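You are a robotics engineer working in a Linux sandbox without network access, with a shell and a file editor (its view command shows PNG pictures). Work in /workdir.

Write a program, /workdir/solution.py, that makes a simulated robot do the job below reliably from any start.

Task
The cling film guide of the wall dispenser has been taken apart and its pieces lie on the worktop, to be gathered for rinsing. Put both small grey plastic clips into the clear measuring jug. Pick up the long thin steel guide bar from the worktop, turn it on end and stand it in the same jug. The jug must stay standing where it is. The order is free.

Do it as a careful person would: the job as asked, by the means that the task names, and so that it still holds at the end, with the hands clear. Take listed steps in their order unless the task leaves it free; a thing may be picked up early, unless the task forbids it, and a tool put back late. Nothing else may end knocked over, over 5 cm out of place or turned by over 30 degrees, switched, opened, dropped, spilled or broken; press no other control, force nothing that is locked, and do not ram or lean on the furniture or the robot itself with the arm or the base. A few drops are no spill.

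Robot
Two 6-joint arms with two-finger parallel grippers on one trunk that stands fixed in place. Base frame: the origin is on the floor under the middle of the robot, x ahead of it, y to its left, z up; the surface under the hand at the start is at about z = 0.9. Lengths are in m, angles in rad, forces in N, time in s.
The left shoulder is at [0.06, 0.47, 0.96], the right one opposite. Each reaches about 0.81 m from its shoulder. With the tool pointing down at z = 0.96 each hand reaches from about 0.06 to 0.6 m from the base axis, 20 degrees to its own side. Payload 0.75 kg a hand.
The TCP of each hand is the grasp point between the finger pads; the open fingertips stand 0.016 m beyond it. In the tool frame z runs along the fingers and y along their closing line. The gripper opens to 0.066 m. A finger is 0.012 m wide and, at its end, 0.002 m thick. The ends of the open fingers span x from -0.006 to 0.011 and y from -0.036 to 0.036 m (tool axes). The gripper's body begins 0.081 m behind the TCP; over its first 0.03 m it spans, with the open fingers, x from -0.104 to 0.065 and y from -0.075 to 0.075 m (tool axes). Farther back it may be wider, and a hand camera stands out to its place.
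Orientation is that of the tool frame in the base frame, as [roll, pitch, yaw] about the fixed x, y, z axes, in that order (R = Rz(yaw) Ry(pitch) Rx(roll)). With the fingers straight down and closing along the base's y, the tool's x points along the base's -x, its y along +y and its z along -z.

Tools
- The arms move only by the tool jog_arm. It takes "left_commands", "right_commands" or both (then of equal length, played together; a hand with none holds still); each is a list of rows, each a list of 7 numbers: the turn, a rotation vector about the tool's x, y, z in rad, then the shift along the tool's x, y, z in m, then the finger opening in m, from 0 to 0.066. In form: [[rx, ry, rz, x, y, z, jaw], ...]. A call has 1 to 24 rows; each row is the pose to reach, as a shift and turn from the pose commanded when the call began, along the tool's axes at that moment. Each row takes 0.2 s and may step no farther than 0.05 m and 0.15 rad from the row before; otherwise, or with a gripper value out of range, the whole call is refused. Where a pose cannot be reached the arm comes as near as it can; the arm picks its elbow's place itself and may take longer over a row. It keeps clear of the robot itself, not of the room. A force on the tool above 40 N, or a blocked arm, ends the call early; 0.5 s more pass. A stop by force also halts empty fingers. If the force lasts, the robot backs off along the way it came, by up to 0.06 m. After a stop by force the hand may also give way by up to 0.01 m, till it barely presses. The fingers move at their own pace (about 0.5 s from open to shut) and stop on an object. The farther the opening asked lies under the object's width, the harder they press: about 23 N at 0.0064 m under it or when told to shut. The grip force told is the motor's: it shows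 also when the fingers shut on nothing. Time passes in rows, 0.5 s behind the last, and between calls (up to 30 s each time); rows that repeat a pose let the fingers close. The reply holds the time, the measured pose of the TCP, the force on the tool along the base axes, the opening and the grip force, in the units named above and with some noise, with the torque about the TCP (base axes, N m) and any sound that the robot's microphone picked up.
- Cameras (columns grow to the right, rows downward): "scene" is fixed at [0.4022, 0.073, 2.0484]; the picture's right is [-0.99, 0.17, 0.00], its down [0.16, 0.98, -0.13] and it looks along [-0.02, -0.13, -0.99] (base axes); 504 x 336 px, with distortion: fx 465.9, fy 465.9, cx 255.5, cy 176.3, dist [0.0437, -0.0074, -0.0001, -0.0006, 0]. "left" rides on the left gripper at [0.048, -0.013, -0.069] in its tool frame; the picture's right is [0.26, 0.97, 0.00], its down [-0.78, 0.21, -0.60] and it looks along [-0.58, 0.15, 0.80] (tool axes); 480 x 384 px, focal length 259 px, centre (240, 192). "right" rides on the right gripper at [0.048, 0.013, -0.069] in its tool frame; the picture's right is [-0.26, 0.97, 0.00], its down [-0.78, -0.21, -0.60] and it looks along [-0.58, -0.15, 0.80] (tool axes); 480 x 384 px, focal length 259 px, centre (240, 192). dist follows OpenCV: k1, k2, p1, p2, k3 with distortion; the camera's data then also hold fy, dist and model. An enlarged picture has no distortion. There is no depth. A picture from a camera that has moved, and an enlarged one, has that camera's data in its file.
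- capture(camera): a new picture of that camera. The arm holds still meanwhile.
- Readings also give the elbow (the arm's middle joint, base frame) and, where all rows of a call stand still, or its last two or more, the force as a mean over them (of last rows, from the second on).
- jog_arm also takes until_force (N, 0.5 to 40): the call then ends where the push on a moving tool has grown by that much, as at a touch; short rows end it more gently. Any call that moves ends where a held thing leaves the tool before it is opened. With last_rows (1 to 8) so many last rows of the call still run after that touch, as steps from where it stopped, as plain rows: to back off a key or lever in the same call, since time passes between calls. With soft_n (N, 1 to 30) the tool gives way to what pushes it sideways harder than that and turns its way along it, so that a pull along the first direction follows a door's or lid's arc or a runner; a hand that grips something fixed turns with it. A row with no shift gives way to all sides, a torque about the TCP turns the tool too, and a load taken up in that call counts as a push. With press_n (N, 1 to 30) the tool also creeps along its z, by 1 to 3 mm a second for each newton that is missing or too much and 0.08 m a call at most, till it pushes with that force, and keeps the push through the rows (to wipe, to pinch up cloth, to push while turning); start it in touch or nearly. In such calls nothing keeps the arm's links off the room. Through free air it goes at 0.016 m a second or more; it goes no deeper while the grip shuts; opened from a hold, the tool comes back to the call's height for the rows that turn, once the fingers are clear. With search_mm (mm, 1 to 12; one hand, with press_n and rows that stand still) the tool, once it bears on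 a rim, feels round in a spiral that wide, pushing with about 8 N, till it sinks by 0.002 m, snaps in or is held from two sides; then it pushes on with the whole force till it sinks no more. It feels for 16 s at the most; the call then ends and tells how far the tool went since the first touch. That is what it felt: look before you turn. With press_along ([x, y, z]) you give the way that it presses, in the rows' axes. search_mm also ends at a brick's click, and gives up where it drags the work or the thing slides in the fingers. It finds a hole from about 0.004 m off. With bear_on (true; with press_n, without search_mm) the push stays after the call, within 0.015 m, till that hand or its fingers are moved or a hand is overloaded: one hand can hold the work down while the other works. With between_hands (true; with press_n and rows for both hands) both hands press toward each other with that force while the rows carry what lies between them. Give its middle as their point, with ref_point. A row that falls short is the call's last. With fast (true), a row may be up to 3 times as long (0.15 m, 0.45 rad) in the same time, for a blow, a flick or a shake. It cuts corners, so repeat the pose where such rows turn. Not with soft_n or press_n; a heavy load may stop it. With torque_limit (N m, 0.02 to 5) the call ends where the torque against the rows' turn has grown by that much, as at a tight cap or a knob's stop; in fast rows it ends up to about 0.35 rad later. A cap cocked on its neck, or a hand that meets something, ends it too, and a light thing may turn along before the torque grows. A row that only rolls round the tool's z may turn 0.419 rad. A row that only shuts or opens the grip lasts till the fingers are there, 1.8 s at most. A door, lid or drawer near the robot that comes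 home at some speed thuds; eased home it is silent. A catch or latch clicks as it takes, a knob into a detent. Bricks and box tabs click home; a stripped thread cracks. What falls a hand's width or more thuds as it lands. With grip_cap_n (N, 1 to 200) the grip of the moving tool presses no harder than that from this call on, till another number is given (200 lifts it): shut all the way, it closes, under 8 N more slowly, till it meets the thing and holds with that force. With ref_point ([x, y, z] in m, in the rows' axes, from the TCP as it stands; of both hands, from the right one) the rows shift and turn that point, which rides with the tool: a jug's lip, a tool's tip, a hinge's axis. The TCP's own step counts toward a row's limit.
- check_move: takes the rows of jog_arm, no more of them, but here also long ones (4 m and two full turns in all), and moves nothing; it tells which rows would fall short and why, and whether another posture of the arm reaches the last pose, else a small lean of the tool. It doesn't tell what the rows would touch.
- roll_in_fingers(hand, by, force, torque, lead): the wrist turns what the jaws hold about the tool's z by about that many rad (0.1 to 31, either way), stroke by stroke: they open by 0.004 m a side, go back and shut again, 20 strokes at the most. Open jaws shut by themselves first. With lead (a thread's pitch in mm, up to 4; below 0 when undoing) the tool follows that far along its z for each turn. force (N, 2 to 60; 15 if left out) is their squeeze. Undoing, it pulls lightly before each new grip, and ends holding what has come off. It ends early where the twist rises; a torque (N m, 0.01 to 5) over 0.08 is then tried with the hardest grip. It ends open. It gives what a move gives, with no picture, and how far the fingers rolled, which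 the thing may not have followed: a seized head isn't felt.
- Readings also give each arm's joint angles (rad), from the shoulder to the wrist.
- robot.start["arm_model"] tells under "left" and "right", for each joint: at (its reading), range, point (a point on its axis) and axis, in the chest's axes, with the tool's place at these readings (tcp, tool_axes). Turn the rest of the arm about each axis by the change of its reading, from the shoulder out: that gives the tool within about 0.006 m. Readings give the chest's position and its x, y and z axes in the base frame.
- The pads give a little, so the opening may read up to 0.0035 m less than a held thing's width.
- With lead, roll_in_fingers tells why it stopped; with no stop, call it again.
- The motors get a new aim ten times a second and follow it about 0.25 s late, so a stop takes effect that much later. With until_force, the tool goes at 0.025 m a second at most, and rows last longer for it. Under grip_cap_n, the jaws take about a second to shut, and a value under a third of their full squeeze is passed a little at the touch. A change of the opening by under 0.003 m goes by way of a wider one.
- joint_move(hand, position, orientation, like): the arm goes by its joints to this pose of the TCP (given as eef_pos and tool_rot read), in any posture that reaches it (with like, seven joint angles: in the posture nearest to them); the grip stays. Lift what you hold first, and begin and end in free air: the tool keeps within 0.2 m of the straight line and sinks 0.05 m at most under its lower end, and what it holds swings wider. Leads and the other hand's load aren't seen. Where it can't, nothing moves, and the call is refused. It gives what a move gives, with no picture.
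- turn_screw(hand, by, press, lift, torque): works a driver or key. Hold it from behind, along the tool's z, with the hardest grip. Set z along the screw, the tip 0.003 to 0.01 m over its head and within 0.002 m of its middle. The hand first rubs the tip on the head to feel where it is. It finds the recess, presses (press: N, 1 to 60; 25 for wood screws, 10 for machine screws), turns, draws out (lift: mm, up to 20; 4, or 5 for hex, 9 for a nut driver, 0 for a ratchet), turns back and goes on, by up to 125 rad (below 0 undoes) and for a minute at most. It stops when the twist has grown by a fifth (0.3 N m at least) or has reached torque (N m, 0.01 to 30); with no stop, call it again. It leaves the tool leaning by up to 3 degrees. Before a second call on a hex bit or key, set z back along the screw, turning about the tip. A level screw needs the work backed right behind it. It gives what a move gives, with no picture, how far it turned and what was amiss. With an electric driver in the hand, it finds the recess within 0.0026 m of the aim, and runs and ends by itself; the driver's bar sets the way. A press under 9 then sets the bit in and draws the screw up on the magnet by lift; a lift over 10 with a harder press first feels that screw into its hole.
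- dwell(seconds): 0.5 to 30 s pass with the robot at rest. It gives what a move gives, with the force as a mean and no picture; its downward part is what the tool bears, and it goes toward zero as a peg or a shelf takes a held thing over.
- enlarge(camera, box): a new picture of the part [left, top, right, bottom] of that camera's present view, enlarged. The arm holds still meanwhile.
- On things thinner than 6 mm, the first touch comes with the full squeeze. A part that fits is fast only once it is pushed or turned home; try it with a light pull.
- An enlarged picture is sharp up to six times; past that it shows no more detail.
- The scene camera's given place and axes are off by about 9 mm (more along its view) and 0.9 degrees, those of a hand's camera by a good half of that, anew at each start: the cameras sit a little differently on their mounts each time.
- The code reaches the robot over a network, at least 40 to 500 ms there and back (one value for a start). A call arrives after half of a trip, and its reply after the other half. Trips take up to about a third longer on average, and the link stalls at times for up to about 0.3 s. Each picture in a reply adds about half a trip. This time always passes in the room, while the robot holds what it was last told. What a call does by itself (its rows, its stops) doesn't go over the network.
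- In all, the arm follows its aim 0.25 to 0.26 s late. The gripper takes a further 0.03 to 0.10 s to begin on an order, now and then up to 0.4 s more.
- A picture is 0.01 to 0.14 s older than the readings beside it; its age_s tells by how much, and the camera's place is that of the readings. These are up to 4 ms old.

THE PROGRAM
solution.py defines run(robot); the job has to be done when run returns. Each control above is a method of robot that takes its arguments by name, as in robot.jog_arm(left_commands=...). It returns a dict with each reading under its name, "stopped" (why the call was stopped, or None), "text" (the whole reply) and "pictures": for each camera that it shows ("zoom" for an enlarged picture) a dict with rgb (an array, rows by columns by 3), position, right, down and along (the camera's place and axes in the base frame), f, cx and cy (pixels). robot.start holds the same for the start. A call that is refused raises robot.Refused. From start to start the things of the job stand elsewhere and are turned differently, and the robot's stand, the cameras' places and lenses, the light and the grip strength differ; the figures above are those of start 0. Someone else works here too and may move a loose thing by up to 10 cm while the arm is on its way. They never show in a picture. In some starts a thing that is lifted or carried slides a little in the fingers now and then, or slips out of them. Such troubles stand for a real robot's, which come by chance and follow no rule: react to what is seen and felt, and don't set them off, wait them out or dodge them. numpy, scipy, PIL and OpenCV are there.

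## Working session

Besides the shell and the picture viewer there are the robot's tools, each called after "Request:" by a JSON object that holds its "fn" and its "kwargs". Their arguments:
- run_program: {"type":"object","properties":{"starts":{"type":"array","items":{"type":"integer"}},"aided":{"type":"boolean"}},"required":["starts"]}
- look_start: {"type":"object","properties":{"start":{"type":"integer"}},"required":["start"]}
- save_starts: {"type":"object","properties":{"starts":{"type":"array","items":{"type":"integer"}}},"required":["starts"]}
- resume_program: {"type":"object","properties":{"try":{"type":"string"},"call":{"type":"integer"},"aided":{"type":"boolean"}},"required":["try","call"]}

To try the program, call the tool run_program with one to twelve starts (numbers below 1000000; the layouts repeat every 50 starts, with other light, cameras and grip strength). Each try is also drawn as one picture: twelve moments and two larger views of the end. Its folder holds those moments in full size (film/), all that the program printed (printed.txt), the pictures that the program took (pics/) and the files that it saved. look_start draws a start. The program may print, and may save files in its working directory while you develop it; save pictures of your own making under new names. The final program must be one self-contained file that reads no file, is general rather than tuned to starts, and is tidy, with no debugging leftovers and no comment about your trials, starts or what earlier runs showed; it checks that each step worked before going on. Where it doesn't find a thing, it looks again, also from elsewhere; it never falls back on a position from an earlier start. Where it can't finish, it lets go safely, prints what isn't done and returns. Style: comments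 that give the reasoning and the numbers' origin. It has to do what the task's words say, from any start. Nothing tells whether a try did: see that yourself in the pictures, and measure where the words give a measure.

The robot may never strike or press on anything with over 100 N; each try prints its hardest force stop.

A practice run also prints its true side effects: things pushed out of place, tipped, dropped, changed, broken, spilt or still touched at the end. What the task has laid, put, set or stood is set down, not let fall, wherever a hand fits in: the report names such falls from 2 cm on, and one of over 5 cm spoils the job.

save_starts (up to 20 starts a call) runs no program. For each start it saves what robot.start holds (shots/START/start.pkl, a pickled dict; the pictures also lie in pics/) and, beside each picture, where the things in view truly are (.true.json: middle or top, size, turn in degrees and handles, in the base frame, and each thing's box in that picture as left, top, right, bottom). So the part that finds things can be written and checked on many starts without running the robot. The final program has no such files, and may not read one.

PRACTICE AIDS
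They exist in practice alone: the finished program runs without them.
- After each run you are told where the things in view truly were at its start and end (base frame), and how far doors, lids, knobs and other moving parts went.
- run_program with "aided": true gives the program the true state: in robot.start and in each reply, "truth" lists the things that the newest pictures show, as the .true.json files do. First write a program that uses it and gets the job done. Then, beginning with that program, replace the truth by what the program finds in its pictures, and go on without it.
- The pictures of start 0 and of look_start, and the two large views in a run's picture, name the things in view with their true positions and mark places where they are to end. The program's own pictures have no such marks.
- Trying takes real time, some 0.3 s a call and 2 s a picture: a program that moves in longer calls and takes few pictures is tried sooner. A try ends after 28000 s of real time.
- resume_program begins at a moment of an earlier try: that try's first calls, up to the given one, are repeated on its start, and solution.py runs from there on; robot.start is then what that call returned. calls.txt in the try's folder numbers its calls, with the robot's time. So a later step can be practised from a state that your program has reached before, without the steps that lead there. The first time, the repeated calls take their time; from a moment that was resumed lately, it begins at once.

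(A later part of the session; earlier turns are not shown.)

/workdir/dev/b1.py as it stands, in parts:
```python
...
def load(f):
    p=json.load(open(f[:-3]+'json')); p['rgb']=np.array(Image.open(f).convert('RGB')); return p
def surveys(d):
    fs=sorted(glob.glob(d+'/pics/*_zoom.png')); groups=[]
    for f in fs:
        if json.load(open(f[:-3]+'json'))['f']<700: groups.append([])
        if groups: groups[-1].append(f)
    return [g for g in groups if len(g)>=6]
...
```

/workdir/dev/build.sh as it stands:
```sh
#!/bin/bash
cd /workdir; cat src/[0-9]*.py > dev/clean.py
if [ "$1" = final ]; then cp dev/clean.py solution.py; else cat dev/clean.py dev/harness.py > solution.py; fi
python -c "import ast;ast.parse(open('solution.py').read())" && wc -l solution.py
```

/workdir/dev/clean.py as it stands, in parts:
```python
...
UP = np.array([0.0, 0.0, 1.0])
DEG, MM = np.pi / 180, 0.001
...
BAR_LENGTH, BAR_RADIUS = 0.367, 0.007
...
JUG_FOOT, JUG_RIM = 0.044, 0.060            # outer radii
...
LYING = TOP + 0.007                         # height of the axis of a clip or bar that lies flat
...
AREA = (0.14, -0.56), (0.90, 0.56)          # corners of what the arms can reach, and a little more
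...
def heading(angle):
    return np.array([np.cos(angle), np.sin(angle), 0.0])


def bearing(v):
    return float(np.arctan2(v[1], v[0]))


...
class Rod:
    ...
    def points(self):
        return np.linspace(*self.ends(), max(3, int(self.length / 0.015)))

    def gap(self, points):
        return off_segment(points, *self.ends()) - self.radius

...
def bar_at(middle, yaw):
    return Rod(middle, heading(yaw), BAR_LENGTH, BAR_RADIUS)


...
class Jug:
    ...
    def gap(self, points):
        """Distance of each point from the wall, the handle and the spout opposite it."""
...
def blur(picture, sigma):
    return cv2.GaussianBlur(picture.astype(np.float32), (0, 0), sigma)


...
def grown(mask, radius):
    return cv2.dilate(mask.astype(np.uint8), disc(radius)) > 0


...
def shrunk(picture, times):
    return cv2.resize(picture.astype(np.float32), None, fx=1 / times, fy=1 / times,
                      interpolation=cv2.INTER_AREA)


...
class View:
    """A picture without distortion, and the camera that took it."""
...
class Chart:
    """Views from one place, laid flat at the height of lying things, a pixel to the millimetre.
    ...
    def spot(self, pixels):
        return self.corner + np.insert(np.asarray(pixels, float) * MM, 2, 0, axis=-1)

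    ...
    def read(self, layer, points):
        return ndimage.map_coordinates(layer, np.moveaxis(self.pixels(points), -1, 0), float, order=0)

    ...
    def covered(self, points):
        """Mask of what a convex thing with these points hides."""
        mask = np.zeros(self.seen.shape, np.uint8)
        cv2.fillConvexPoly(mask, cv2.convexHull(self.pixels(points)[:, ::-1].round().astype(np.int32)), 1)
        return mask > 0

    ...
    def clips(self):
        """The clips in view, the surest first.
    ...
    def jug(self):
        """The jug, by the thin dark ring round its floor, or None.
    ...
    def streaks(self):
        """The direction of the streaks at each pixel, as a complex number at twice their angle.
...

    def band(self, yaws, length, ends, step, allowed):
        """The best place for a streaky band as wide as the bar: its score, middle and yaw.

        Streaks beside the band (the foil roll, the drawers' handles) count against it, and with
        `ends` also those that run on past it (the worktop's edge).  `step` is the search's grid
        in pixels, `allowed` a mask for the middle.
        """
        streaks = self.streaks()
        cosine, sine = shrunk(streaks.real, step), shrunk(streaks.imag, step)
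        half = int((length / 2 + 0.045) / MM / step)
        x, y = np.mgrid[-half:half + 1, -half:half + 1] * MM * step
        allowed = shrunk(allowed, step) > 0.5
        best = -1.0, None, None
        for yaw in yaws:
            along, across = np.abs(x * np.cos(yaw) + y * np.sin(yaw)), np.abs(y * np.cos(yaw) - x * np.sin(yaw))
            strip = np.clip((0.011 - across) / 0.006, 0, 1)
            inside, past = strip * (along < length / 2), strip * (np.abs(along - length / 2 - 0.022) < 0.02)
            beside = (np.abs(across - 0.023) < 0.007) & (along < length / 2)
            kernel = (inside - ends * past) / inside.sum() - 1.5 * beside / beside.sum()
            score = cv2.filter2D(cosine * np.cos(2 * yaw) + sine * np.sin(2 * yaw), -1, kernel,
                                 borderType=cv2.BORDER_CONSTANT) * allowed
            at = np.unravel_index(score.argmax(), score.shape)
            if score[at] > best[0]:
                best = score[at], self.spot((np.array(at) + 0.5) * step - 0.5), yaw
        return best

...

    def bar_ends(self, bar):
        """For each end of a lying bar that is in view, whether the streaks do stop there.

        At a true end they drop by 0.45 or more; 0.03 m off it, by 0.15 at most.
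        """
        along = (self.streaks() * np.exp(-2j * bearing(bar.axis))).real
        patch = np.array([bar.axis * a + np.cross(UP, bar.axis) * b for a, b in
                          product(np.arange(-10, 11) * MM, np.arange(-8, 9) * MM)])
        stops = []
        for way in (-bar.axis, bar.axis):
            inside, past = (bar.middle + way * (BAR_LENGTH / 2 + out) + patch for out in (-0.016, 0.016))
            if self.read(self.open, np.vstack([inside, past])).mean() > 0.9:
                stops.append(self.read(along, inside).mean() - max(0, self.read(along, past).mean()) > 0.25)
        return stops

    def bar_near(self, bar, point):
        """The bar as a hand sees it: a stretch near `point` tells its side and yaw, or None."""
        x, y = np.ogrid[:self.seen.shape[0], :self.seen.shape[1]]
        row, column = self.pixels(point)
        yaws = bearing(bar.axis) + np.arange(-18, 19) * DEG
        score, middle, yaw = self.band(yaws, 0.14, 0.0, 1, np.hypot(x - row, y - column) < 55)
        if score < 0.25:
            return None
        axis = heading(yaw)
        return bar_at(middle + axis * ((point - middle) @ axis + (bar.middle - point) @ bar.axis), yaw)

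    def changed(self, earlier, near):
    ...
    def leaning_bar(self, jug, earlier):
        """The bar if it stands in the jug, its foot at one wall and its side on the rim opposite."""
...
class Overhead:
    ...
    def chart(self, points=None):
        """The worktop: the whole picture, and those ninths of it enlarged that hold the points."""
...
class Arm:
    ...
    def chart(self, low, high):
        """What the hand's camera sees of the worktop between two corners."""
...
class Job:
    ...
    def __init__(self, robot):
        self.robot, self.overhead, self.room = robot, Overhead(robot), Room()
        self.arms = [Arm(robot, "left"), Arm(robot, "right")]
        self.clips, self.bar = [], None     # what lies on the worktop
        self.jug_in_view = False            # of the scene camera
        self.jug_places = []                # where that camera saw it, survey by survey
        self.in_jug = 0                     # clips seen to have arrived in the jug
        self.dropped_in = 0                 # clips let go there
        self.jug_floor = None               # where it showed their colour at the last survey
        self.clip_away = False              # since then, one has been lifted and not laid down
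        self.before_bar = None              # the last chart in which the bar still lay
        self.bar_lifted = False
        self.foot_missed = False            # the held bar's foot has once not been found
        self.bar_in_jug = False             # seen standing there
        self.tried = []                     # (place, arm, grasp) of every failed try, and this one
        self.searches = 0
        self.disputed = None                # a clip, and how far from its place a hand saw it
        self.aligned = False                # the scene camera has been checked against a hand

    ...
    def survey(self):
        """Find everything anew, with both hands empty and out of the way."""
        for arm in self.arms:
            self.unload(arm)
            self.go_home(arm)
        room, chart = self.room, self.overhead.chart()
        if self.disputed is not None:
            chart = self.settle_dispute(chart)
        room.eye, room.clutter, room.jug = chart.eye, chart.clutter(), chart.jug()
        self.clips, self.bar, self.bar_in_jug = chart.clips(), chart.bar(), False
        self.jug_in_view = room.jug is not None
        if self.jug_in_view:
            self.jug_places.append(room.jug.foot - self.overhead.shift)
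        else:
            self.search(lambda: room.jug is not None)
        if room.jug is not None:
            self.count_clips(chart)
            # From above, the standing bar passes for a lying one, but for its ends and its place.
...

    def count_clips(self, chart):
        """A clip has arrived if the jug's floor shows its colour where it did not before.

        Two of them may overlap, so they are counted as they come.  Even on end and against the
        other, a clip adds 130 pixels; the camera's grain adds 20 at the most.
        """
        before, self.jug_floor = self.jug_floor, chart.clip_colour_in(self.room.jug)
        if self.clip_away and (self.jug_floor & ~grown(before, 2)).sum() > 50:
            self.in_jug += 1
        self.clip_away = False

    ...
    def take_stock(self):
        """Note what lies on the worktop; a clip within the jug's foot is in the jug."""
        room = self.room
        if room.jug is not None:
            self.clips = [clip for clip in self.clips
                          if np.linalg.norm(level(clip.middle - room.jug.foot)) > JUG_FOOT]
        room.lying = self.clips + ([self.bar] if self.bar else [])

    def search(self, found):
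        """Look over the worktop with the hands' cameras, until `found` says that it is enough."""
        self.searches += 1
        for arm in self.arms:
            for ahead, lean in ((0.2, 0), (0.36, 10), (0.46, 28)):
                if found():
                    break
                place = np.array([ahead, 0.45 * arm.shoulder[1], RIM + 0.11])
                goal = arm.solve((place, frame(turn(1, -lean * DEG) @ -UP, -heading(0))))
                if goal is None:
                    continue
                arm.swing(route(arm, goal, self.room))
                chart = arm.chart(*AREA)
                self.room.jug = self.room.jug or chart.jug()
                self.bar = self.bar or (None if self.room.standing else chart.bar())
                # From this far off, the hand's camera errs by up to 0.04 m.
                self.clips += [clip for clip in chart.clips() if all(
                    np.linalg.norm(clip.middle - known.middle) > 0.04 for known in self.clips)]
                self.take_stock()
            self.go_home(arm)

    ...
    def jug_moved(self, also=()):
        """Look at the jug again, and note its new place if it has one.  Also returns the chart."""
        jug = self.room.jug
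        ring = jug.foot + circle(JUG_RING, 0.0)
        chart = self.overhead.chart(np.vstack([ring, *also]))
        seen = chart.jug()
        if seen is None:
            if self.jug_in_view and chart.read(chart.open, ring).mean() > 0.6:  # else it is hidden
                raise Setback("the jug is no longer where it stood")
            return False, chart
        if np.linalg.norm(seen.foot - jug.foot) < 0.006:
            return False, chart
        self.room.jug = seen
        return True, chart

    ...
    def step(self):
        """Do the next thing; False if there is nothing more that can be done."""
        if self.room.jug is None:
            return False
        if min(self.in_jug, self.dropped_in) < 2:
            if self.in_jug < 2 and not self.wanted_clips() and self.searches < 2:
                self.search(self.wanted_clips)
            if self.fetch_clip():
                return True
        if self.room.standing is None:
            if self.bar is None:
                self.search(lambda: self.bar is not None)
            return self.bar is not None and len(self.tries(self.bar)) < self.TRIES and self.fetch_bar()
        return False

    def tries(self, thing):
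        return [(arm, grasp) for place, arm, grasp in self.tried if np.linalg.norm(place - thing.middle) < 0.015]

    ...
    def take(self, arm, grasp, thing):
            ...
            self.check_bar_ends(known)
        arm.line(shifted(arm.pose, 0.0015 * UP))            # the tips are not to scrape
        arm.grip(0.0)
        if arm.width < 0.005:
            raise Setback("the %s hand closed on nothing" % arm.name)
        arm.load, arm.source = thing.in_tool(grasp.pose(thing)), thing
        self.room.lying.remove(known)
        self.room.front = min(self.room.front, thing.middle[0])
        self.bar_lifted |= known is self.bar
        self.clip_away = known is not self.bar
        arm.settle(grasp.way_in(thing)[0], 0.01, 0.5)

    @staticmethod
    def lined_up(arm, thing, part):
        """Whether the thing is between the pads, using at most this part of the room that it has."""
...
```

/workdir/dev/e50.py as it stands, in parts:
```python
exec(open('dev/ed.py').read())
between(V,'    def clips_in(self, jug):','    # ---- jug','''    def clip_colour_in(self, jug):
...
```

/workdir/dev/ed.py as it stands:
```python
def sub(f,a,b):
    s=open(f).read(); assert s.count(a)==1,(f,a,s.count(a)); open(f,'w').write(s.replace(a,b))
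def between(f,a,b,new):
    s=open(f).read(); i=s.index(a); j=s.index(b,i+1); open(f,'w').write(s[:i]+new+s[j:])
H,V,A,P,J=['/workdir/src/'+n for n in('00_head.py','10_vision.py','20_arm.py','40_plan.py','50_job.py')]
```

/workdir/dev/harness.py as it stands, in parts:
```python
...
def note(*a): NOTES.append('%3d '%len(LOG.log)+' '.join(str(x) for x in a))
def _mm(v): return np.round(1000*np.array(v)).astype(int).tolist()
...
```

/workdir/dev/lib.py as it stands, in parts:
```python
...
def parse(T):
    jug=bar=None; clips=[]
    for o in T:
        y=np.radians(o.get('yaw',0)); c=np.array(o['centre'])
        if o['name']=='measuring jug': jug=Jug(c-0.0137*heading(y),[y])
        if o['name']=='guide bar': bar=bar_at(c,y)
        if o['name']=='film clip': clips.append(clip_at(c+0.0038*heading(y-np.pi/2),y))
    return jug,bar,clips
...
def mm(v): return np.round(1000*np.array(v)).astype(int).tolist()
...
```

View /workdir/dev/m.png

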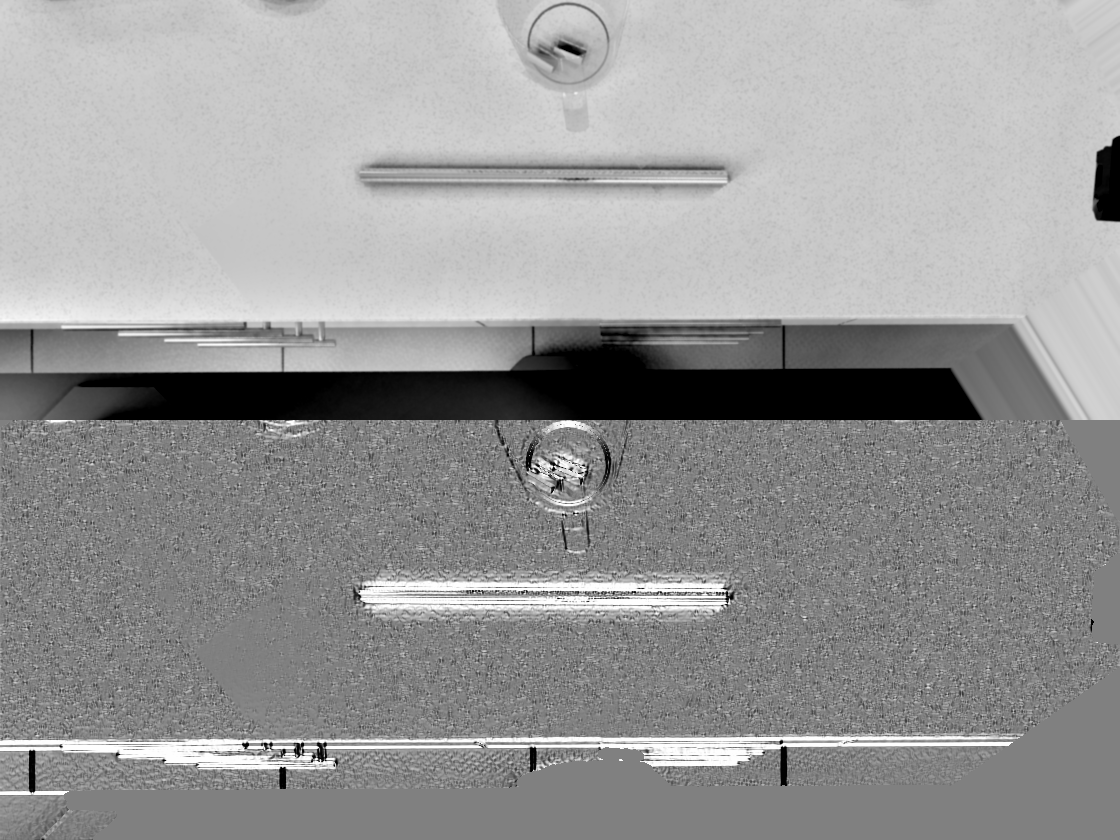

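```bash
cd /workdir; cat > dev/b2.py <<'EOF'
# cache the first survey of every start number that was run, with the true bar
exec(open('dev/b1.py').read().split("if __name__")[0])
import os
from multiprocessing import Pool
os.makedirs('/tmp/charts',exist_ok=True)
def truth(n):
    f=glob.glob(f'shots/{n%50}/pics/*scene*.true.json')
    if not f: return None
    T=json.load(open(f[0])); T=T if isinstance(T,list) else T.get('things',T)
    return parse(T)
def work(d):
    n=int(d.split('start')[1]); G=surveys(d)
    if not G or int(G[0][0][-12:-9])>3: return
    T=truth(n); ch=Chart([View(load(f)) for f in G[0]],*AREA)
    x={k:getattr(ch,k) for k in('seen','black','open','corner','eye')}; x.update({k:getattr(ch,k).astype('f2') for k in('shade','blue','green')})
    x['bar']=None if T is None or T[1] is None else (T[1].middle,bearing(T[1].axis))
    pickle.dump(x,open(f'/tmp/charts/{n}.pkl','wb')); return n,x['bar'] is not None
if __name__=='__main__':
    ds={}
    for d in sorted(glob.glob('runs/0*')):
        if int(d[5:8])>=12 and glob.glob(d+'/pics/001_zoom.png'): ds[int(d.split('start')[1])]=d
    with Pool(2) as p: R=[r for r in p.map(work,list(ds.values())) if r]
    print(len(R),'no truth:',[n for n,t in R if not t])
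EOF
ls shots | sort -n | tr '\n' ' '; ls shots/3/pics; df -h /tmp | tail -1; time OMP_NUM_THREADS=1 python dev/b2.py
```

```text
0 1 2 3 4 5 6 7 8 9 10 11 12 13 14 15 16 17 18 19 20 21 22 23 24 25 26 27 28 29 30 31 32 33 34 35 36 37 38 39 000_left.json
000_left.png
000_left.true.json
000_right.json
000_right.png
000_right.true.json
000_scene.json
000_scene.png
000_scene.true.json
/dev/vda        252G  6.2G   76G   8% /
131 no truth: [40, 41, 42, 43, 44, 45, 47, 48, 49, 96, 294, 297, 1040, 1041, 1042, 1043, 1044, 1045, 1046, 1047, 1048, 1049]
real	1m13.155s
user	2m2.795s
sys	0m16.176s
```

```bash
cd /workdir; cat > dev/b3.py <<'EOF'
exec(open('dev/b1.py').read().split("if __name__")[0])
from multiprocessing import Pool
LATE={40:(.36,.06,-90),41:(.36,.06,-90),42:(.416,-.029,88),43:(.37,.009,89),44:(.431,-.091,102),45:(.36,-.04,-90),46:(.453,-.114,85),47:(.397,-.087,-87),48:(.411,-.079,-87),49:(.42,-.049,-79)}
def get(n):
    x=pickle.load(open(f'/tmp/charts/{n}.pkl','rb')); ch=Chart.__new__(Chart)
    for k,v in x.items():
        if k!='bar': setattr(ch,k,v.astype('f4') if k in('shade','blue','green') else v)
    b=x['bar'] or (np.array([*LATE[n%50][:2],LYING]),LATE[n%50][2]*DEG)
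    return ch,bar_at(*b)
NS=sorted(int(f.split('/')[-1][:-4]) for f in glob.glob('/tmp/charts/*.pkl'))
def sweep(ch,streaks,yaws,length,ends,step,kb=1.5):
    cosine, sine = shrunk(streaks.real, step), shrunk(streaks.imag, step)
    half = int((length / 2 + 0.045) / MM / step)
    x, y = np.mgrid[-half:half + 1, -half:half + 1] * MM * step
    best=np.full(cosine.shape,-9.); by=np.zeros(cosine.shape)
    for yaw in yaws:
        along, across = np.abs(x * np.cos(yaw) + y * np.sin(yaw)), np.abs(y * np.cos(yaw) - x * np.sin(yaw))
        strip = np.clip((0.011 - across) / 0.006, 0, 1)
        inside, past = strip * (along < length / 2), strip * (np.abs(along - length / 2 - 0.022) < 0.02)
        beside = (np.abs(across - 0.023) < 0.007) & (along < length / 2)
        kernel = (inside - ends * past) / inside.sum() - kb * beside / beside.sum()
        s = cv2.filter2D(cosine * np.cos(2 * yaw) + sine * np.sin(2 * yaw), -1, kernel, borderType=cv2.BORDER_CONSTANT)
        by[s>best]=yaw; best=np.maximum(best,s)
    return best,by
def streaks_of(ch,hp):
    sh=ch.shade-blur(ch.shade,hp) if hp else ch.shade
    slope = (cv2.Sobel(sh, -1, 0, 1) + 1j * cv2.Sobel(sh, -1, 1, 0)) / 8
    size = np.abs(slope) + 1e-9
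    return -np.minimum(size / 0.05, 1) * (slope / size) ** 2 * ch.open
def peaks(ch,best,by,n=6):
    best=best.copy(); best[int((0.75 - ch.corner[0]) / MM/2):]=-9; out=[]
    for _ in range(n):
        at=np.unravel_index(best.argmax(),best.shape); b=bar_at(ch.spot((np.array(at)+.5)*2-.5),by[at]); out.append((float(best[at]),b))
        best[shrunk(grown(ch.covered(b.points()),20),2)>.5]=-9
    return out
def feats(ch,b):
    t=np.linspace(-.17,.17,35)[:,None,None]*b.axis; side=np.cross(UP,b.axis); f=[]
    for s in(-1,1):
        p=b.middle+t+s*np.arange(.02,.041,.005)[:,None]*side
        f.append(float((ch.read(ch.open,p)*(np.abs(ch.read(ch.shade,p))<.2)).mean()))
    return round(min(f),2),round(max(f),2),[bool(e) for e in ch.bar_ends(b)]
def work(n):
    ch,t=get(n); out={}
    for hp in(0,3):
        P=peaks(ch,*sweep(ch,streaks_of(ch,hp),np.arange(0,180,1.5)*DEG,BAR_LENGTH,2.0,2))
        out[hp]=[(round(s,2),bool(np.linalg.norm(b.middle-t.middle)<.06 and abs(b.axis@t.axis)>.99),mm(b.middle)[:2],round(bearing(b.axis)/DEG),*feats(ch,b)) for s,b in P]
    return n,out
if __name__=='__main__':
    cv2.setNumThreads(1)
    with Pool(2) as p: R=dict(p.map(work,NS))
    pickle.dump(R,open('/tmp/b3.pkl','wb'))
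EOF
time OMP_NUM_THREADS=1 python dev/b3.py; cat > dev/b4.py <<'EOF'
import pickle,numpy as np
R=pickle.load(open('/tmp/b3.pkl','rb'))
for hp in(0,3):
    rows=[]
    for n,o in R.items():
        t=[c for c in o[hp] if c[1]]; f=[c for c in o[hp] if not c[1]]
        rows.append((round((t[0][0] if t else -1)-f[0][0],2),n,t[0] if t else None,f[0]))
    rows.sort(); print('hp',hp,'true',np.percentile([r[2][0] for r in rows if r[2]],[0,5,50,100]),'false',np.percentile([r[3][0] for r in rows],[50,95,100]))
    for r in rows[:5]: print(r)
T=[c for o in R.values() for c in o[3] if c[1]]; F=[(c,n) for n,o in R.items() for c in o[3] if not c[1] and c[0]>.2]
print('true sides',np.percentile([c[4] for c in T],[0,2,5,50]),'false sides',np.percentile([c[4] for c,n in F],[50,90,98,100]))
print('true w/o 2 ends',[(n,c[6]) for n,o in R.items() for c in o[3] if c[1] and sum(c[6])<2])
print('false, 2 ends',[(n,c[0],c[2],c[4]) for c,n in F if sum(c[6])==2])
print('false, sides',[(n,c[0],c[2],c[4]) for c,n in F if c[4]>.5][:12])
EOF
python dev/b4.py
```

```text
hp 0 true [0.37 0.41 0.5  0.63] false [0.33 0.49 0.55]
(-0.13, 1043, (0.39, True, [384, 18], 90, 0.98, 1.0, [True, True]), (0.52, False, [234, -268], 93, 0.0, 1.0, []))
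(-0.05, 66, (0.48, True, [363, -120], 90, 1.0, 1.0, [True, True]), (0.53, False, [234, 376], 87, 0.31, 1.0, [False]))
(-0.04, 26, (0.44, True, [440, -57], 76, 1.0, 1.0, [True, True]), (0.48, False, [276, -330], 90, 0.91, 1.0, []))
(-0.03, 60, (0.5, True, [367, -84], 98, 1.0, 1.0, [True, True]), (0.53, False, [213, -282], 88, 0.03, 1.0, []))
(-0.02, 1037, (0.48, True, [380, -70], 90, 0.94, 1.0, [True, True]), (0.5, False, [230, -378], 90, 0.0, 1.0, []))
hp 3 true [0.32 0.46 0.58 0.72] false [0.37  0.555 0.67 ]
(-0.14, 139, (0.32, True, [452, -136], 87, 0.5, 1.0, [True, True]), (0.46, False, [248, -290], 92, 0.0, 0.85, [False]))
(-0.12, 26, (0.55, True, [442, -60], 76, 1.0, 1.0, [True, True]), (0.67, False, [276, -320], 90, 0.89, 1.0, []))
(-0.05, 22, (0.53, True, [419, -22], 90, 0.98, 1.0, [True, True]), (0.58, False, [274, 378], 88, 0.97, 1.0, [False]))
(-0.05, 60, (0.52, True, [369, -84], 98, 0.99, 1.0, [True, True]), (0.57, False, [213, -284], 90, 0.05, 1.0, []))
(-0.04, 89, (0.37, True, [456, -122], 87, 0.44, 1.0, [True, True]), (0.41, False, [248, -216], 178, 0.54, 0.54, [True]))
true sides [0.06  0.476 0.78  1.   ] false sides [0.345 0.94  0.98  1.   ]
true w/o 2 ends [(36, [True]), (55, [True]), (86, [True]), (136, [True]), (286, [True]), (1036, [True])]
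false, 2 ends []
false, sides [(1, 0.29, [740, -28], 0.66), (2, 0.32, [225, 250], 0.81), (2, 0.27, [228, -378], 0.95), (2, 0.23, [562, 0], 0.99), (2, 0.23, [566, 75], 0.96), (4, 0.22, [612, 18], 0.63), (4, 0.22, [540, -228], 0.66), (5, 0.27, [396, -206], 0.98), (5, 0.26, [396, -156], 0.94), (5, 0.25, [380, 298], 0.96), (7, 0.21, [624, -51], 0.91), (7, 0.21, [626, -126], 0.89)]
real	4m16.462s
user	8m4.163s
sys	0m8.770s
```

```bash
cd /workdir; cat > dev/e51.py <<'EOF'
exec(open('dev/ed.py').read())
between(V,'    def band(self, yaws','    def bar_ends(self, bar):','''    def bands(self, yaws, length, ends, step):
        """How well a streaky band as wide as the bar fits round each point, and at which yaw.

        Streaks beside the band (the foil roll, the drawers' handles) count against it, and with
        `ends` also those that run on past it.  The points are `step` pixels apart.
        """
        streaks = self.streaks()
        cosine, sine = shrunk(streaks.real, step), shrunk(streaks.imag, step)
        half = int((length / 2 + 0.045) / MM / step)
        x, y = np.mgrid[-half:half + 1, -half:half + 1] * MM * step
        best, best_yaw = np.zeros(cosine.shape), np.zeros(cosine.shape)
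        for yaw in yaws:
            along, across = np.abs(x * np.cos(yaw) + y * np.sin(yaw)), np.abs(y * np.cos(yaw) - x * np.sin(yaw))
            strip = np.clip((0.011 - across) / 0.006, 0, 1)
            inside, past = strip * (along < length / 2), strip * (np.abs(along - length / 2 - 0.022) < 0.02)
            beside = (np.abs(across - 0.023) < 0.007) & (along < length / 2)
            kernel = (inside - ends * past) / inside.sum() - 1.5 * beside / beside.sum()
            score = cv2.filter2D(cosine * np.cos(2 * yaw) + sine * np.sin(2 * yaw), -1, kernel,
                                 borderType=cv2.BORDER_CONSTANT)
            best, best_yaw = np.maximum(best, score), np.where(score > best, yaw, best_yaw)
        return best, best_yaw

    def bars(self):
        """All that may be the lying bar within the arms' reach, each with how sure that is.

        The bar scores 0.35 to 0.65, but so do stretches of the worktop's edge.  The ends tell
        them apart: each counts 1 where the streaks stop, and -1 where they run on.
        """
        score, yaw = self.bands(np.arange(0, 180, 1.5) * DEG, BAR_LENGTH, 2.0, 2)
        score[int((0.75 - self.corner[0]) / MM / 2):] = 0
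        found = []
        while score.max() > 0.25:
            at = np.unravel_index(score.argmax(), score.shape)
            bar = bar_at(self.spot(2 * np.array(at) + 0.5), yaw[at])
            found.append((score[at] + sum(1 if stops else -1 for stops in self.bar_ends(bar)), bar))
            score[shrunk(grown(self.covered(bar.points()), 20), 2) > 0] = 0
        return found

''')
sub(V,'''        score, middle, yaw = self.band(yaws, 0.14, 0.0, 1, np.hypot(x - row, y - column) < 55)
        if score < 0.25:
            return None
        axis = heading(yaw)
        return bar_at(middle + axis * ((point - middle) @ axis + (bar.middle - point) @ bar.axis), yaw)
''','''        score, yaw = self.bands(yaws, 0.14, 0.0, 1)
        score *= np.hypot(x - row, y - column) < 55
        if score.max() < 0.25:
            return None
        at = np.unravel_index(score.argmax(), score.shape)
        middle, axis = self.spot(at), heading(yaw[at])
        return bar_at(middle + axis * ((point - middle) @ axis + (bar.middle - point) @ bar.axis), yaw[at])
''')
EOF
python dev/e51.py; cat > dev/b5.py <<'EOF'
exec(open('dev/b3.py').read().split("if __name__")[0])
def work(n):
    ch,t=get(n); t0=time.time(); B=ch.bars()
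    return n,[(round(float(s),2),bool(np.linalg.norm(b.middle-t.middle)<.06 and abs(b.axis@t.axis)>.99),mm(b.middle)[:2],round(bearing(b.axis)/DEG)) for s,b in B],time.time()-t0
if __name__=='__main__':
    cv2.setNumThreads(1)
    with Pool(2) as p: R=p.map(work,NS)
    rows=[]
    for n,o,_ in R:
        t=max([c for c in o if c[1]],default=(-9,)); f=max([c for c in o if not c[1]],default=(-9,)); rows.append((round(t[0]-f[0],2),n,t,f))
    for r in sorted(rows)[:8]: print(r)
    print('best false'); [print(r) for r in sorted(rows,key=lambda r:-r[3][0])[:8]]
    print('most cands',max(len(r[1]) for r in R),'time',max(r[2] for r in R))
EOF
time OMP_NUM_THREADS=1 python dev/b5.py
```

```text
Traceback (most recent call last):
  File "/workdir/dev/b5.py", line 1, in <module>
    exec(open('dev/b3.py').read().split("if __name__")[0])
    ~~~~^^^^^^^^^^^^^^^^^^^^^^^^^^^^^^^^^^^^^^^^^^^^^^^^^^
  File "<string>", line 1
    exec(open('dev/b1.py').read().split("
                                        ^
SyntaxError: unterminated string literal (detected at line 1)

real	0m0.042s
user	0m0.032s
sys	0m0.007s
```

```bash
cd /workdir; sed -i "1s/.*/exec(open('dev\/b3.py').read().rsplit('if __name__',1)[0])/" dev/b5.py; time OMP_NUM_THREADS=1 python dev/b5.py
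```

```text
(0.21, 36, (1.47, True, [361, -36], 6), (1.26, False, [566, 534], 100))
(0.21, 1023, (2.46, True, [382, 34], 92), (2.25, False, [225, 342], 94))
(1.04, 89, (2.38, True, [454, -120], 87), (1.34, False, [246, -218], 0))
(1.06, 239, (2.43, True, [436, -126], 88), (1.37, False, [228, -148], 0))
(1.08, 289, (2.42, True, [428, -146], 88), (1.34, False, [223, -200], 3))
(1.11, 1039, (2.41, True, [473, -136], 86), (1.3, False, [202, 272], 2))
(1.12, 79, (2.45, True, [375, -32], 90), (1.33, False, [742, 88], 86))
(1.12, 189, (2.47, True, [448, -118], 87), (1.35, False, [241, -134], 0))
best false
(0.21, 1023, (2.46, True, [382, 34], 92), (2.25, False, [225, 342], 94))
(1.12, 1021, (2.62, True, [417, 34], 106), (1.5, False, [270, 376], 88))
(1.18, 1022, (2.58, True, [411, -36], 90), (1.4, False, [728, -57], 92))
(1.14, 40, (2.53, True, [371, 62], 92), (1.39, False, [738, 48], 93))
(1.14, 22, (2.52, True, [419, -22], 90), (1.38, False, [188, 416], 93))
(1.14, 1004, (2.52, True, [355, -110], 70), (1.38, False, [658, -16], 90))
(1.06, 239, (2.43, True, [436, -126], 88), (1.37, False, [228, -148], 0))
(1.14, 15, (2.5, True, [421, -12], 93), (1.36, False, [708, -62], 90))
most cands 16 time 2.1791934967041016
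real	1m54.234s
user	3m39.150s
sys	0m1.401s
```

```bash
cd /workdir; cat > dev/e52.py <<'EOF'
exec(open('dev/ed.py').read())
sub(V,'''            score[shrunk(grown(self.covered(bar.points()), 20), 2) > 0] = 0
        return found
''','''            score[shrunk(grown(self.covered(bar.points()), 20), 2) > 0] = 0
        return [(sure, bar) for sure, bar in found if sure > 0]
''')
sub(V,'''        them apart: each counts 1 where the streaks stop, and -1 where they run on.
''','''        them apart: each counts 1 where the streaks stop, and -1 where they run on.  So over 2
        means that both ends are seen, over 1 that one is seen and the other hidden.
''')
sub(J,'''        self.clips, self.bar = [], None     # what lies on the worktop
''','''        self.clips, self.bars = [], []      # what is seen on the worktop
        self.sure, self.bar = 0, None       # the likeliest of those bars
        self.lookalikes = []                # those that stayed when the bar was lifted
''')
between(J,'''        self.clips, self.bar, self.bar_in_jug = chart''','''    def count_clips''','''        self.clips, self.bars, self.bar_in_jug = chart.clips(), chart.bars(), False
        self.take_stock()
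        self.jug_in_view = room.jug is not None
        if self.jug_in_view:
            self.jug_places.append(room.jug.foot - self.overhead.shift)
        else:
            self.search(lambda: room.jug is not None)
        if room.jug is not None:
            self.count_clips(chart)
            self.place_bar(chart)

    def place_bar(self, chart):
        """Tell whether the bar lies on the worktop or stands in the jug.

        From above, the standing bar passes for a lying one, but for its ends and its place.
        """
        room = self.room
        lies = self.sure > 2 and self.bar.gap(room.jug.foot) > JUG_FOOT / 2
        if lies:
            room.front = min(room.front, self.bar.middle[0])
        if lies or not self.bar_lifted:
            room.standing = None
        else:
            seen = chart.leaning_bar(room.jug, self.before_bar)
            self.bar_in_jug, room.standing = seen is not None, seen or room.standing
        if room.standing is None:
            self.before_bar = chart
        else:
            self.bars = []
            self.take_stock()

''')
sub(J,'''        """Note what lies on the worktop; a clip within the jug's foot is in the jug."""
''','''        """Note what lies on the worktop.

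        A clip within the jug's foot is in the jug.  Four failed tries on what was taken for the
        bar count as much against it as an end that is not seen.
        """
''')
sub(J,'''        room.lying = self.clips + ([self.bar] if self.bar else [])
''','''        bars = [(sure, bar) for sure, bar in self.bars
                if all(np.linalg.norm(bar.middle - other.middle) > 0.03 for other in self.lookalikes)]
        self.sure, self.bar = max(bars, key=lambda one: one[0] - len(self.tries(one[1])) / 4, default=(0, None))
        room.lying = self.clips + ([self.bar] if self.bar else [])
''')
sub(J,'''                self.bar = self.bar or (None if self.room.standing else chart.bar())
''','''                if self.sure < 1 and self.room.standing is None:
                    self.bars += chart.bars()
''')
sub(J,'''            if self.bar is None:
                self.search(lambda: self.bar is not None)
''','''            if self.sure < 1:
                self.search(lambda: self.sure > 1)
''')
sub(J,'''        self.bar_lifted |= known is self.bar
        self.clip_away = known is not self.bar
''','''        self.clip_away = known is not self.bar
        if known is self.bar:
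            self.bar_lifted = True
            self.lookalikes += [bar for sure, bar in self.bars if sure > 1 and known.gap(bar.middle) > 0.06]
''')
sub(J,'''            if self.jug_in_view and chart.read(chart.open, ring).mean() > 0.6:  # else it is hidden
''','''            unhidden = chart.open & (chart.blue < 0.03)     # by the hand, or by clips that lie on it
            if self.jug_in_view and chart.read(unhidden, ring).mean() > 0.6:
''')
EOF
python dev/e52.py; grep -n "\.band(\|\.bar()" src/*.py dev/harness.py; cat dev/harness.py | cut -c1-260; sed -n 1,40p dev/faults.py | cut -c1-220
```

```text
# ================= development harness =================
import pickle, traceback, time as _time
def clip_at(middle, yaw): return Rod(middle, heading(yaw), CLIP_LENGTH, CLIP_RADIUS)
class Log:
    def __init__(s,robot):
        s.r=robot; s.start=robot.start; s.Refused=robot.Refused; s.log=[('start',{},s.strip(robot.start),'')]; s.tag=''; s.truth=list(robot.start.get('truth') or [])
    def strip(s,r):
        d=dict(r); d['pictures']={c:{k:v for k,v in p.items() if k!='rgb'} for c,p in r.get('pictures',{}).items()}; return d
    def __getattr__(s,n):
        f=getattr(s.r,n)
        def g(**k):
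            r=f(**k); s.log.append((n,k,s.strip(r),s.tag))
            if r.get('pictures') and (n=='capture' or k['box'][:2]==[0,0] and k['box'][2]>400): s.truth=r.get('truth') or []
            for arm in getattr(globals().get('JOB'),'arms',[]):
                if n=='jog_arm' and arm.name+'_commands' in k:
                    old=arm.reply; arm.reply=r; e=np.linalg.norm(arm.forward(arm.joints)[0][0]-arm.pose[0]); arm.reply=old
                    if e>0.008: note('  MODEL off',_mm(e))
            if r['stopped']: note('  STOP',r['stopped'])
            for l in r['text'].split('\n'):
                if 'heard' in l or 'out of reach' in l: note('  !',l[:100])
            return r
        return g
NOTES=[]; STATE=[]; LOG=None
def note(*a): NOTES.append('%3d '%len(LOG.log)+' '.join(str(x) for x in a))
def _mm(v): return np.round(1000*np.array(v)).astype(int).tolist()
def _parse(T):
    jug=bar=None; clips=[]
    for o in T:
        y=np.radians(o.get('yaw',0)); c=np.array(o['centre']); t=np.radians(o.get('tilt') or 0)
        if o['name']=='measuring jug': jug=Jug(c-0.0137*heading(y),[y])
        if o['name']=='guide bar': bar=Rod(c,heading(y)*abs(np.cos(t))+UP*abs(np.sin(t)),BAR_LENGTH,BAR_RADIUS)
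        if o['name']=='film clip': clips.append(clip_at(c+0.0038*heading(y-np.pi/2),y))
    return jug,bar,clips
def _wrap(cls,name,after=None,tag=True,before=None):
    f=getattr(cls,name)
    def g(self,*a,**k):
        old=LOG.tag; n0=len(LOG.log)
        if tag: LOG.tag=name
        if before: before(self,*a)
        try: r=f(self,*a,**k)
        except Setback as e:
            if tag: note(name,'SETBACK',e)
            if name=='sight': STATE.append(('sight',n0,len(LOG.log),dict(thing=vars(a[1]),offset=a[0].grasp.offset,mounts=list(a[0].mounts),pose=a[0].pose,seen=None)))
            raise
        finally: LOG.tag=old
        if after: after(self,r,n0,*a)
        return r
    setattr(cls,name,g)
def _survey(j,r,n0):
    tj,tb,tc=_parse(LOG.truth); R=j.room; STATE.append(('survey',n0,len(LOG.log),{}))
    note('SURVEY jug',R.jug and _mm(R.jug.foot)[:2],R.jug and tj and _mm(R.jug.foot-tj.foot)[:2],'bar',j.bar and _mm(j.bar.middle)[:2],j.bar and tb and _mm(j.bar.middle-tb.middle)[:2],'clips',[_mm(c.middle)[:2] for c in j.clips],'true',[_mm(c.middle) for c in 
def _sight(j,r,n0,arm,thing,w):
    STATE.append(('sight',n0,len(LOG.log),dict(thing=vars(thing),offset=arm.grasp.offset,mounts=list(arm.mounts),pose=arm.pose,seen=vars(r))))
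    g=arm.grasp.pose(r); note('  sight shift',_mm(r.middle-thing.middle)[:2],'off(tool)',_mm(level(g[0]-arm.pose[0])@arm.pose[1])[:2],'h',_mm(arm.pose[0]-g[0])[2],'ang %.0f'%np.degrees(np.linalg.norm(turn_between(arm.pose[1],g[1]))))
def _foot(ch,r,n0,bar,*e):
    STATE.append(('foot',n0,len(LOG.log),dict(bar=vars(bar),foot=r))); tj,tb,_=_parse(LOG.truth); s=''
    if tb and tj:
        u=max((tb.axis,tb.axis*[-1,-1,1]),key=lambda u:u@bar.axis); tf=tb.middle-u*BAR_LENGTH/2; jf=JOB.room.jug.foot
        s='true off %s'%_mm(tf-tj.foot-(bar.ends()[0]-jf))
    note('  foot seen off',None if r is None else _mm(r-bar.ends()[0])[:2],s)
def _touch(arm,r,n0,lowest):
    note('  touch',r,'over lowest',_mm(arm.pose[0][2]-lowest))
    if arm.load is not None and arm.load.length>0.1 and LOG.start.get('truth'):
        LOG.enlarge(camera='scene',box=[0,0,504,336]); tj,tb,_=_parse(LOG.truth); bar=arm.load.carried(arm.pose)
        if tb and tj:
            u=max((tb.axis,tb.axis*[-1,-1,1]),key=lambda u:u@bar.axis); tf=tb.middle-u*BAR_LENGTH/2-tj.foot; sd=unit(level(u)); rim=tf+u*(0.145-tf[2])/u[2]
            note('  AT FLOOR foot(side,lat,z)',_mm([tf@sd,tf@np.cross(UP,sd),tf[2]]),'rim r',_mm(np.linalg.norm(rim[:2])),'lean %.0f'%np.degrees(np.arccos(u[2])))
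def _over(j,r,n0,*a):
    STATE.append(('jug',n0,len(LOG.log),dict(foot=j.room.jug.foot)))
    if r[0]: note('  JUG MOVED',_mm(j.room.jug.foot))
    if EXTRA and not a:
        for arm in j.arms:
            if arm.load is not None and np.linalg.norm(level(arm.pose[0]-j.room.jug.foot))<0.04:
                LOG.tag='handjug'; n0=len(LOG.log); LOG.capture(camera=arm.name); STATE.append(('handjug',n0,n0+1,dict(mounts=list(arm.mounts),pose=arm.pose,foot=j.room.jug.foot)))
EXTRA=False
_wrap(Job,'survey',_survey); _wrap(Job,'sight',_sight); _wrap(Chart,'held_foot',_foot,False); _wrap(Arm,'touch_down',_touch,False); _wrap(Job,'jug_moved',_over)
_wrap(Job,'take',lambda j,r,n,a,g,t:note('  width',a.width),before=lambda j,a,g,t:note('TAKE','bar' if t.length>0.1 else 'clip',a.name,_mm(t.middle)[:2],np.round(np.degrees([g.yaw,g.pitch,g.roll])),g.offset,round(g.jaw,3),'cost %.1f'%g.cost))
for _n in('lay_down','put_in_jug','stand_in_jug','search','recover'): _wrap(Job,_n,before=lambda j,*a,_n=_n:note(_n.upper()))
_wrap(Job,'check_bar_ends',lambda j,r,n0,b:STATE.append(('ends',n0,len(LOG.log),dict(bar=vars(b)))))
_init=Job.__init__
def _newinit(self,robot):
    global JOB; JOB=self; _init(self,robot)
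Job.__init__=_newinit
_run=run
def run(robot):
    global LOG
    LOG=Log(robot); del NOTES[:]; del STATE[:]
    try: _run(LOG)
    except Exception: note(traceback.format_exc()); raise
    finally:
        pickle.dump(LOG.log,open('log.pkl','wb')); pickle.dump(STATE,open('state.pkl','wb')); open('notes.txt','w').write('\n'.join(NOTES)+'\n')

KEYS={'A': [0.55, -0.067], 'B': [0.457, -0.044], 'C': [0.591, -0.183], 'D': [0.464, -0.088], 'E': [0.535, -0.118], 'F': [0.687, -0.15]}
DONE=set()
def fault(f):
    j=[o['centre'][:2] for o in LOG.start['truth'] if o['name']=='measuring jug'][0]
    return np.linalg.norm(np.subtract(j,KEYS[f]))<0.002
def once(f,tag):
    if fault(f) and tag not in DONE: DONE.add(tag); note('  FAULT',f,tag); return True
_jm=Job.jug_moved
def jm(self,*a):
    r=_jm(self,*a)
    if once('A',LOG.tag): self.room.jug=Jug(self.room.jug.foot+[0.0,-0.07,0],self.room.jug.handles)
    if LOG.tag=='put_in_jug' and once('E','drop'):
        arm=[x for x in self.arms if x.load is not None][0]; arm.grip(0.04); arm.grip(0.0)
    return r
Job.jug_moved=jm
_hf=Chart.held_foot
def hf(self,*a):
    if fault('B') and not JOB.foot_missed: return None
    return _hf(self,*a)
Chart.held_foot=hf
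_td=Arm.touch_down
def td(self,low):
    if self.load is not None and self.load.length>0.1 and once('C','abort'): raise Setback('injected')
    return _td(self,low)
Arm.touch_down=td
_sw=Arm.swing
def sw(self,*a):
    if self.load is not None and self.load.length>0.1 and once('D','drop'): self.grip(0.04); self.grip(0.0)
    return _sw(self,*a)
Arm.swing=sw
_run2=run
def run(robot):
    DONE.clear(); _run2(robot)
```

```bash
cd /workdir; cat > dev/e53.py <<'EOF'
exec(open('dev/ed.py').read())
sub(V,'''        return [(sure, bar) for sure, bar in found if sure > 0]
''','''        return found
''')
sub(J,'''        bars = [(sure, bar) for sure, bar in self.bars
                if all(''','''        bars = [(sure, bar) for sure, bar in self.bars if sure > 0
                and all(''')
sub(J,'''[bar for sure, bar in self.bars if sure > 1 and known.gap(bar.middle) > 0.06]''','''[bar for _, bar in self.bars if known.gap(bar.middle) > 0.06]''')
sub(J,'''lies = self.sure > 2 and''','''lies = self.sure > 2.3 and''')
s=open('dev/harness.py').read()
s=s.replace("EXTRA=False\n","EXTRA=False\n_wrap(Chart,'bars',lambda c,r,n:note('  bars',[(round(float(s),2),_mm(b.middle)[:2]) for s,b in sorted(r,key=lambda x:-x[0])[:2]]),False)\n_wrap(Chart,'bands',lambda c,r,n,y,l,*a:l<0.2 and note('  near score %.2f'%r[0].max()),False)\n")
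open('dev/harness.py','w').write(s)
EOF
python dev/e53.py; dev/build.sh; cat dev/n2.sh
```

```text
1702 solution.py
#!/bin/bash
for d in runs/$1_start*; do echo "== $d $(grep SURVEY $d/notes.txt | tail -1 | cut -c12-40) $(grep -o 'shift \[[^]]*\] in .' $d/notes.txt | tail -1) takes $(grep -c TAKE $d/notes.txt)"; cut -c1-130 $d/notes.txt | grep "AT FLOOR\|MODEL\|foot seen off None\|STOP\|MOVED\|LAY\|SEARCH\|reach\|Trace\|lost"; done
```

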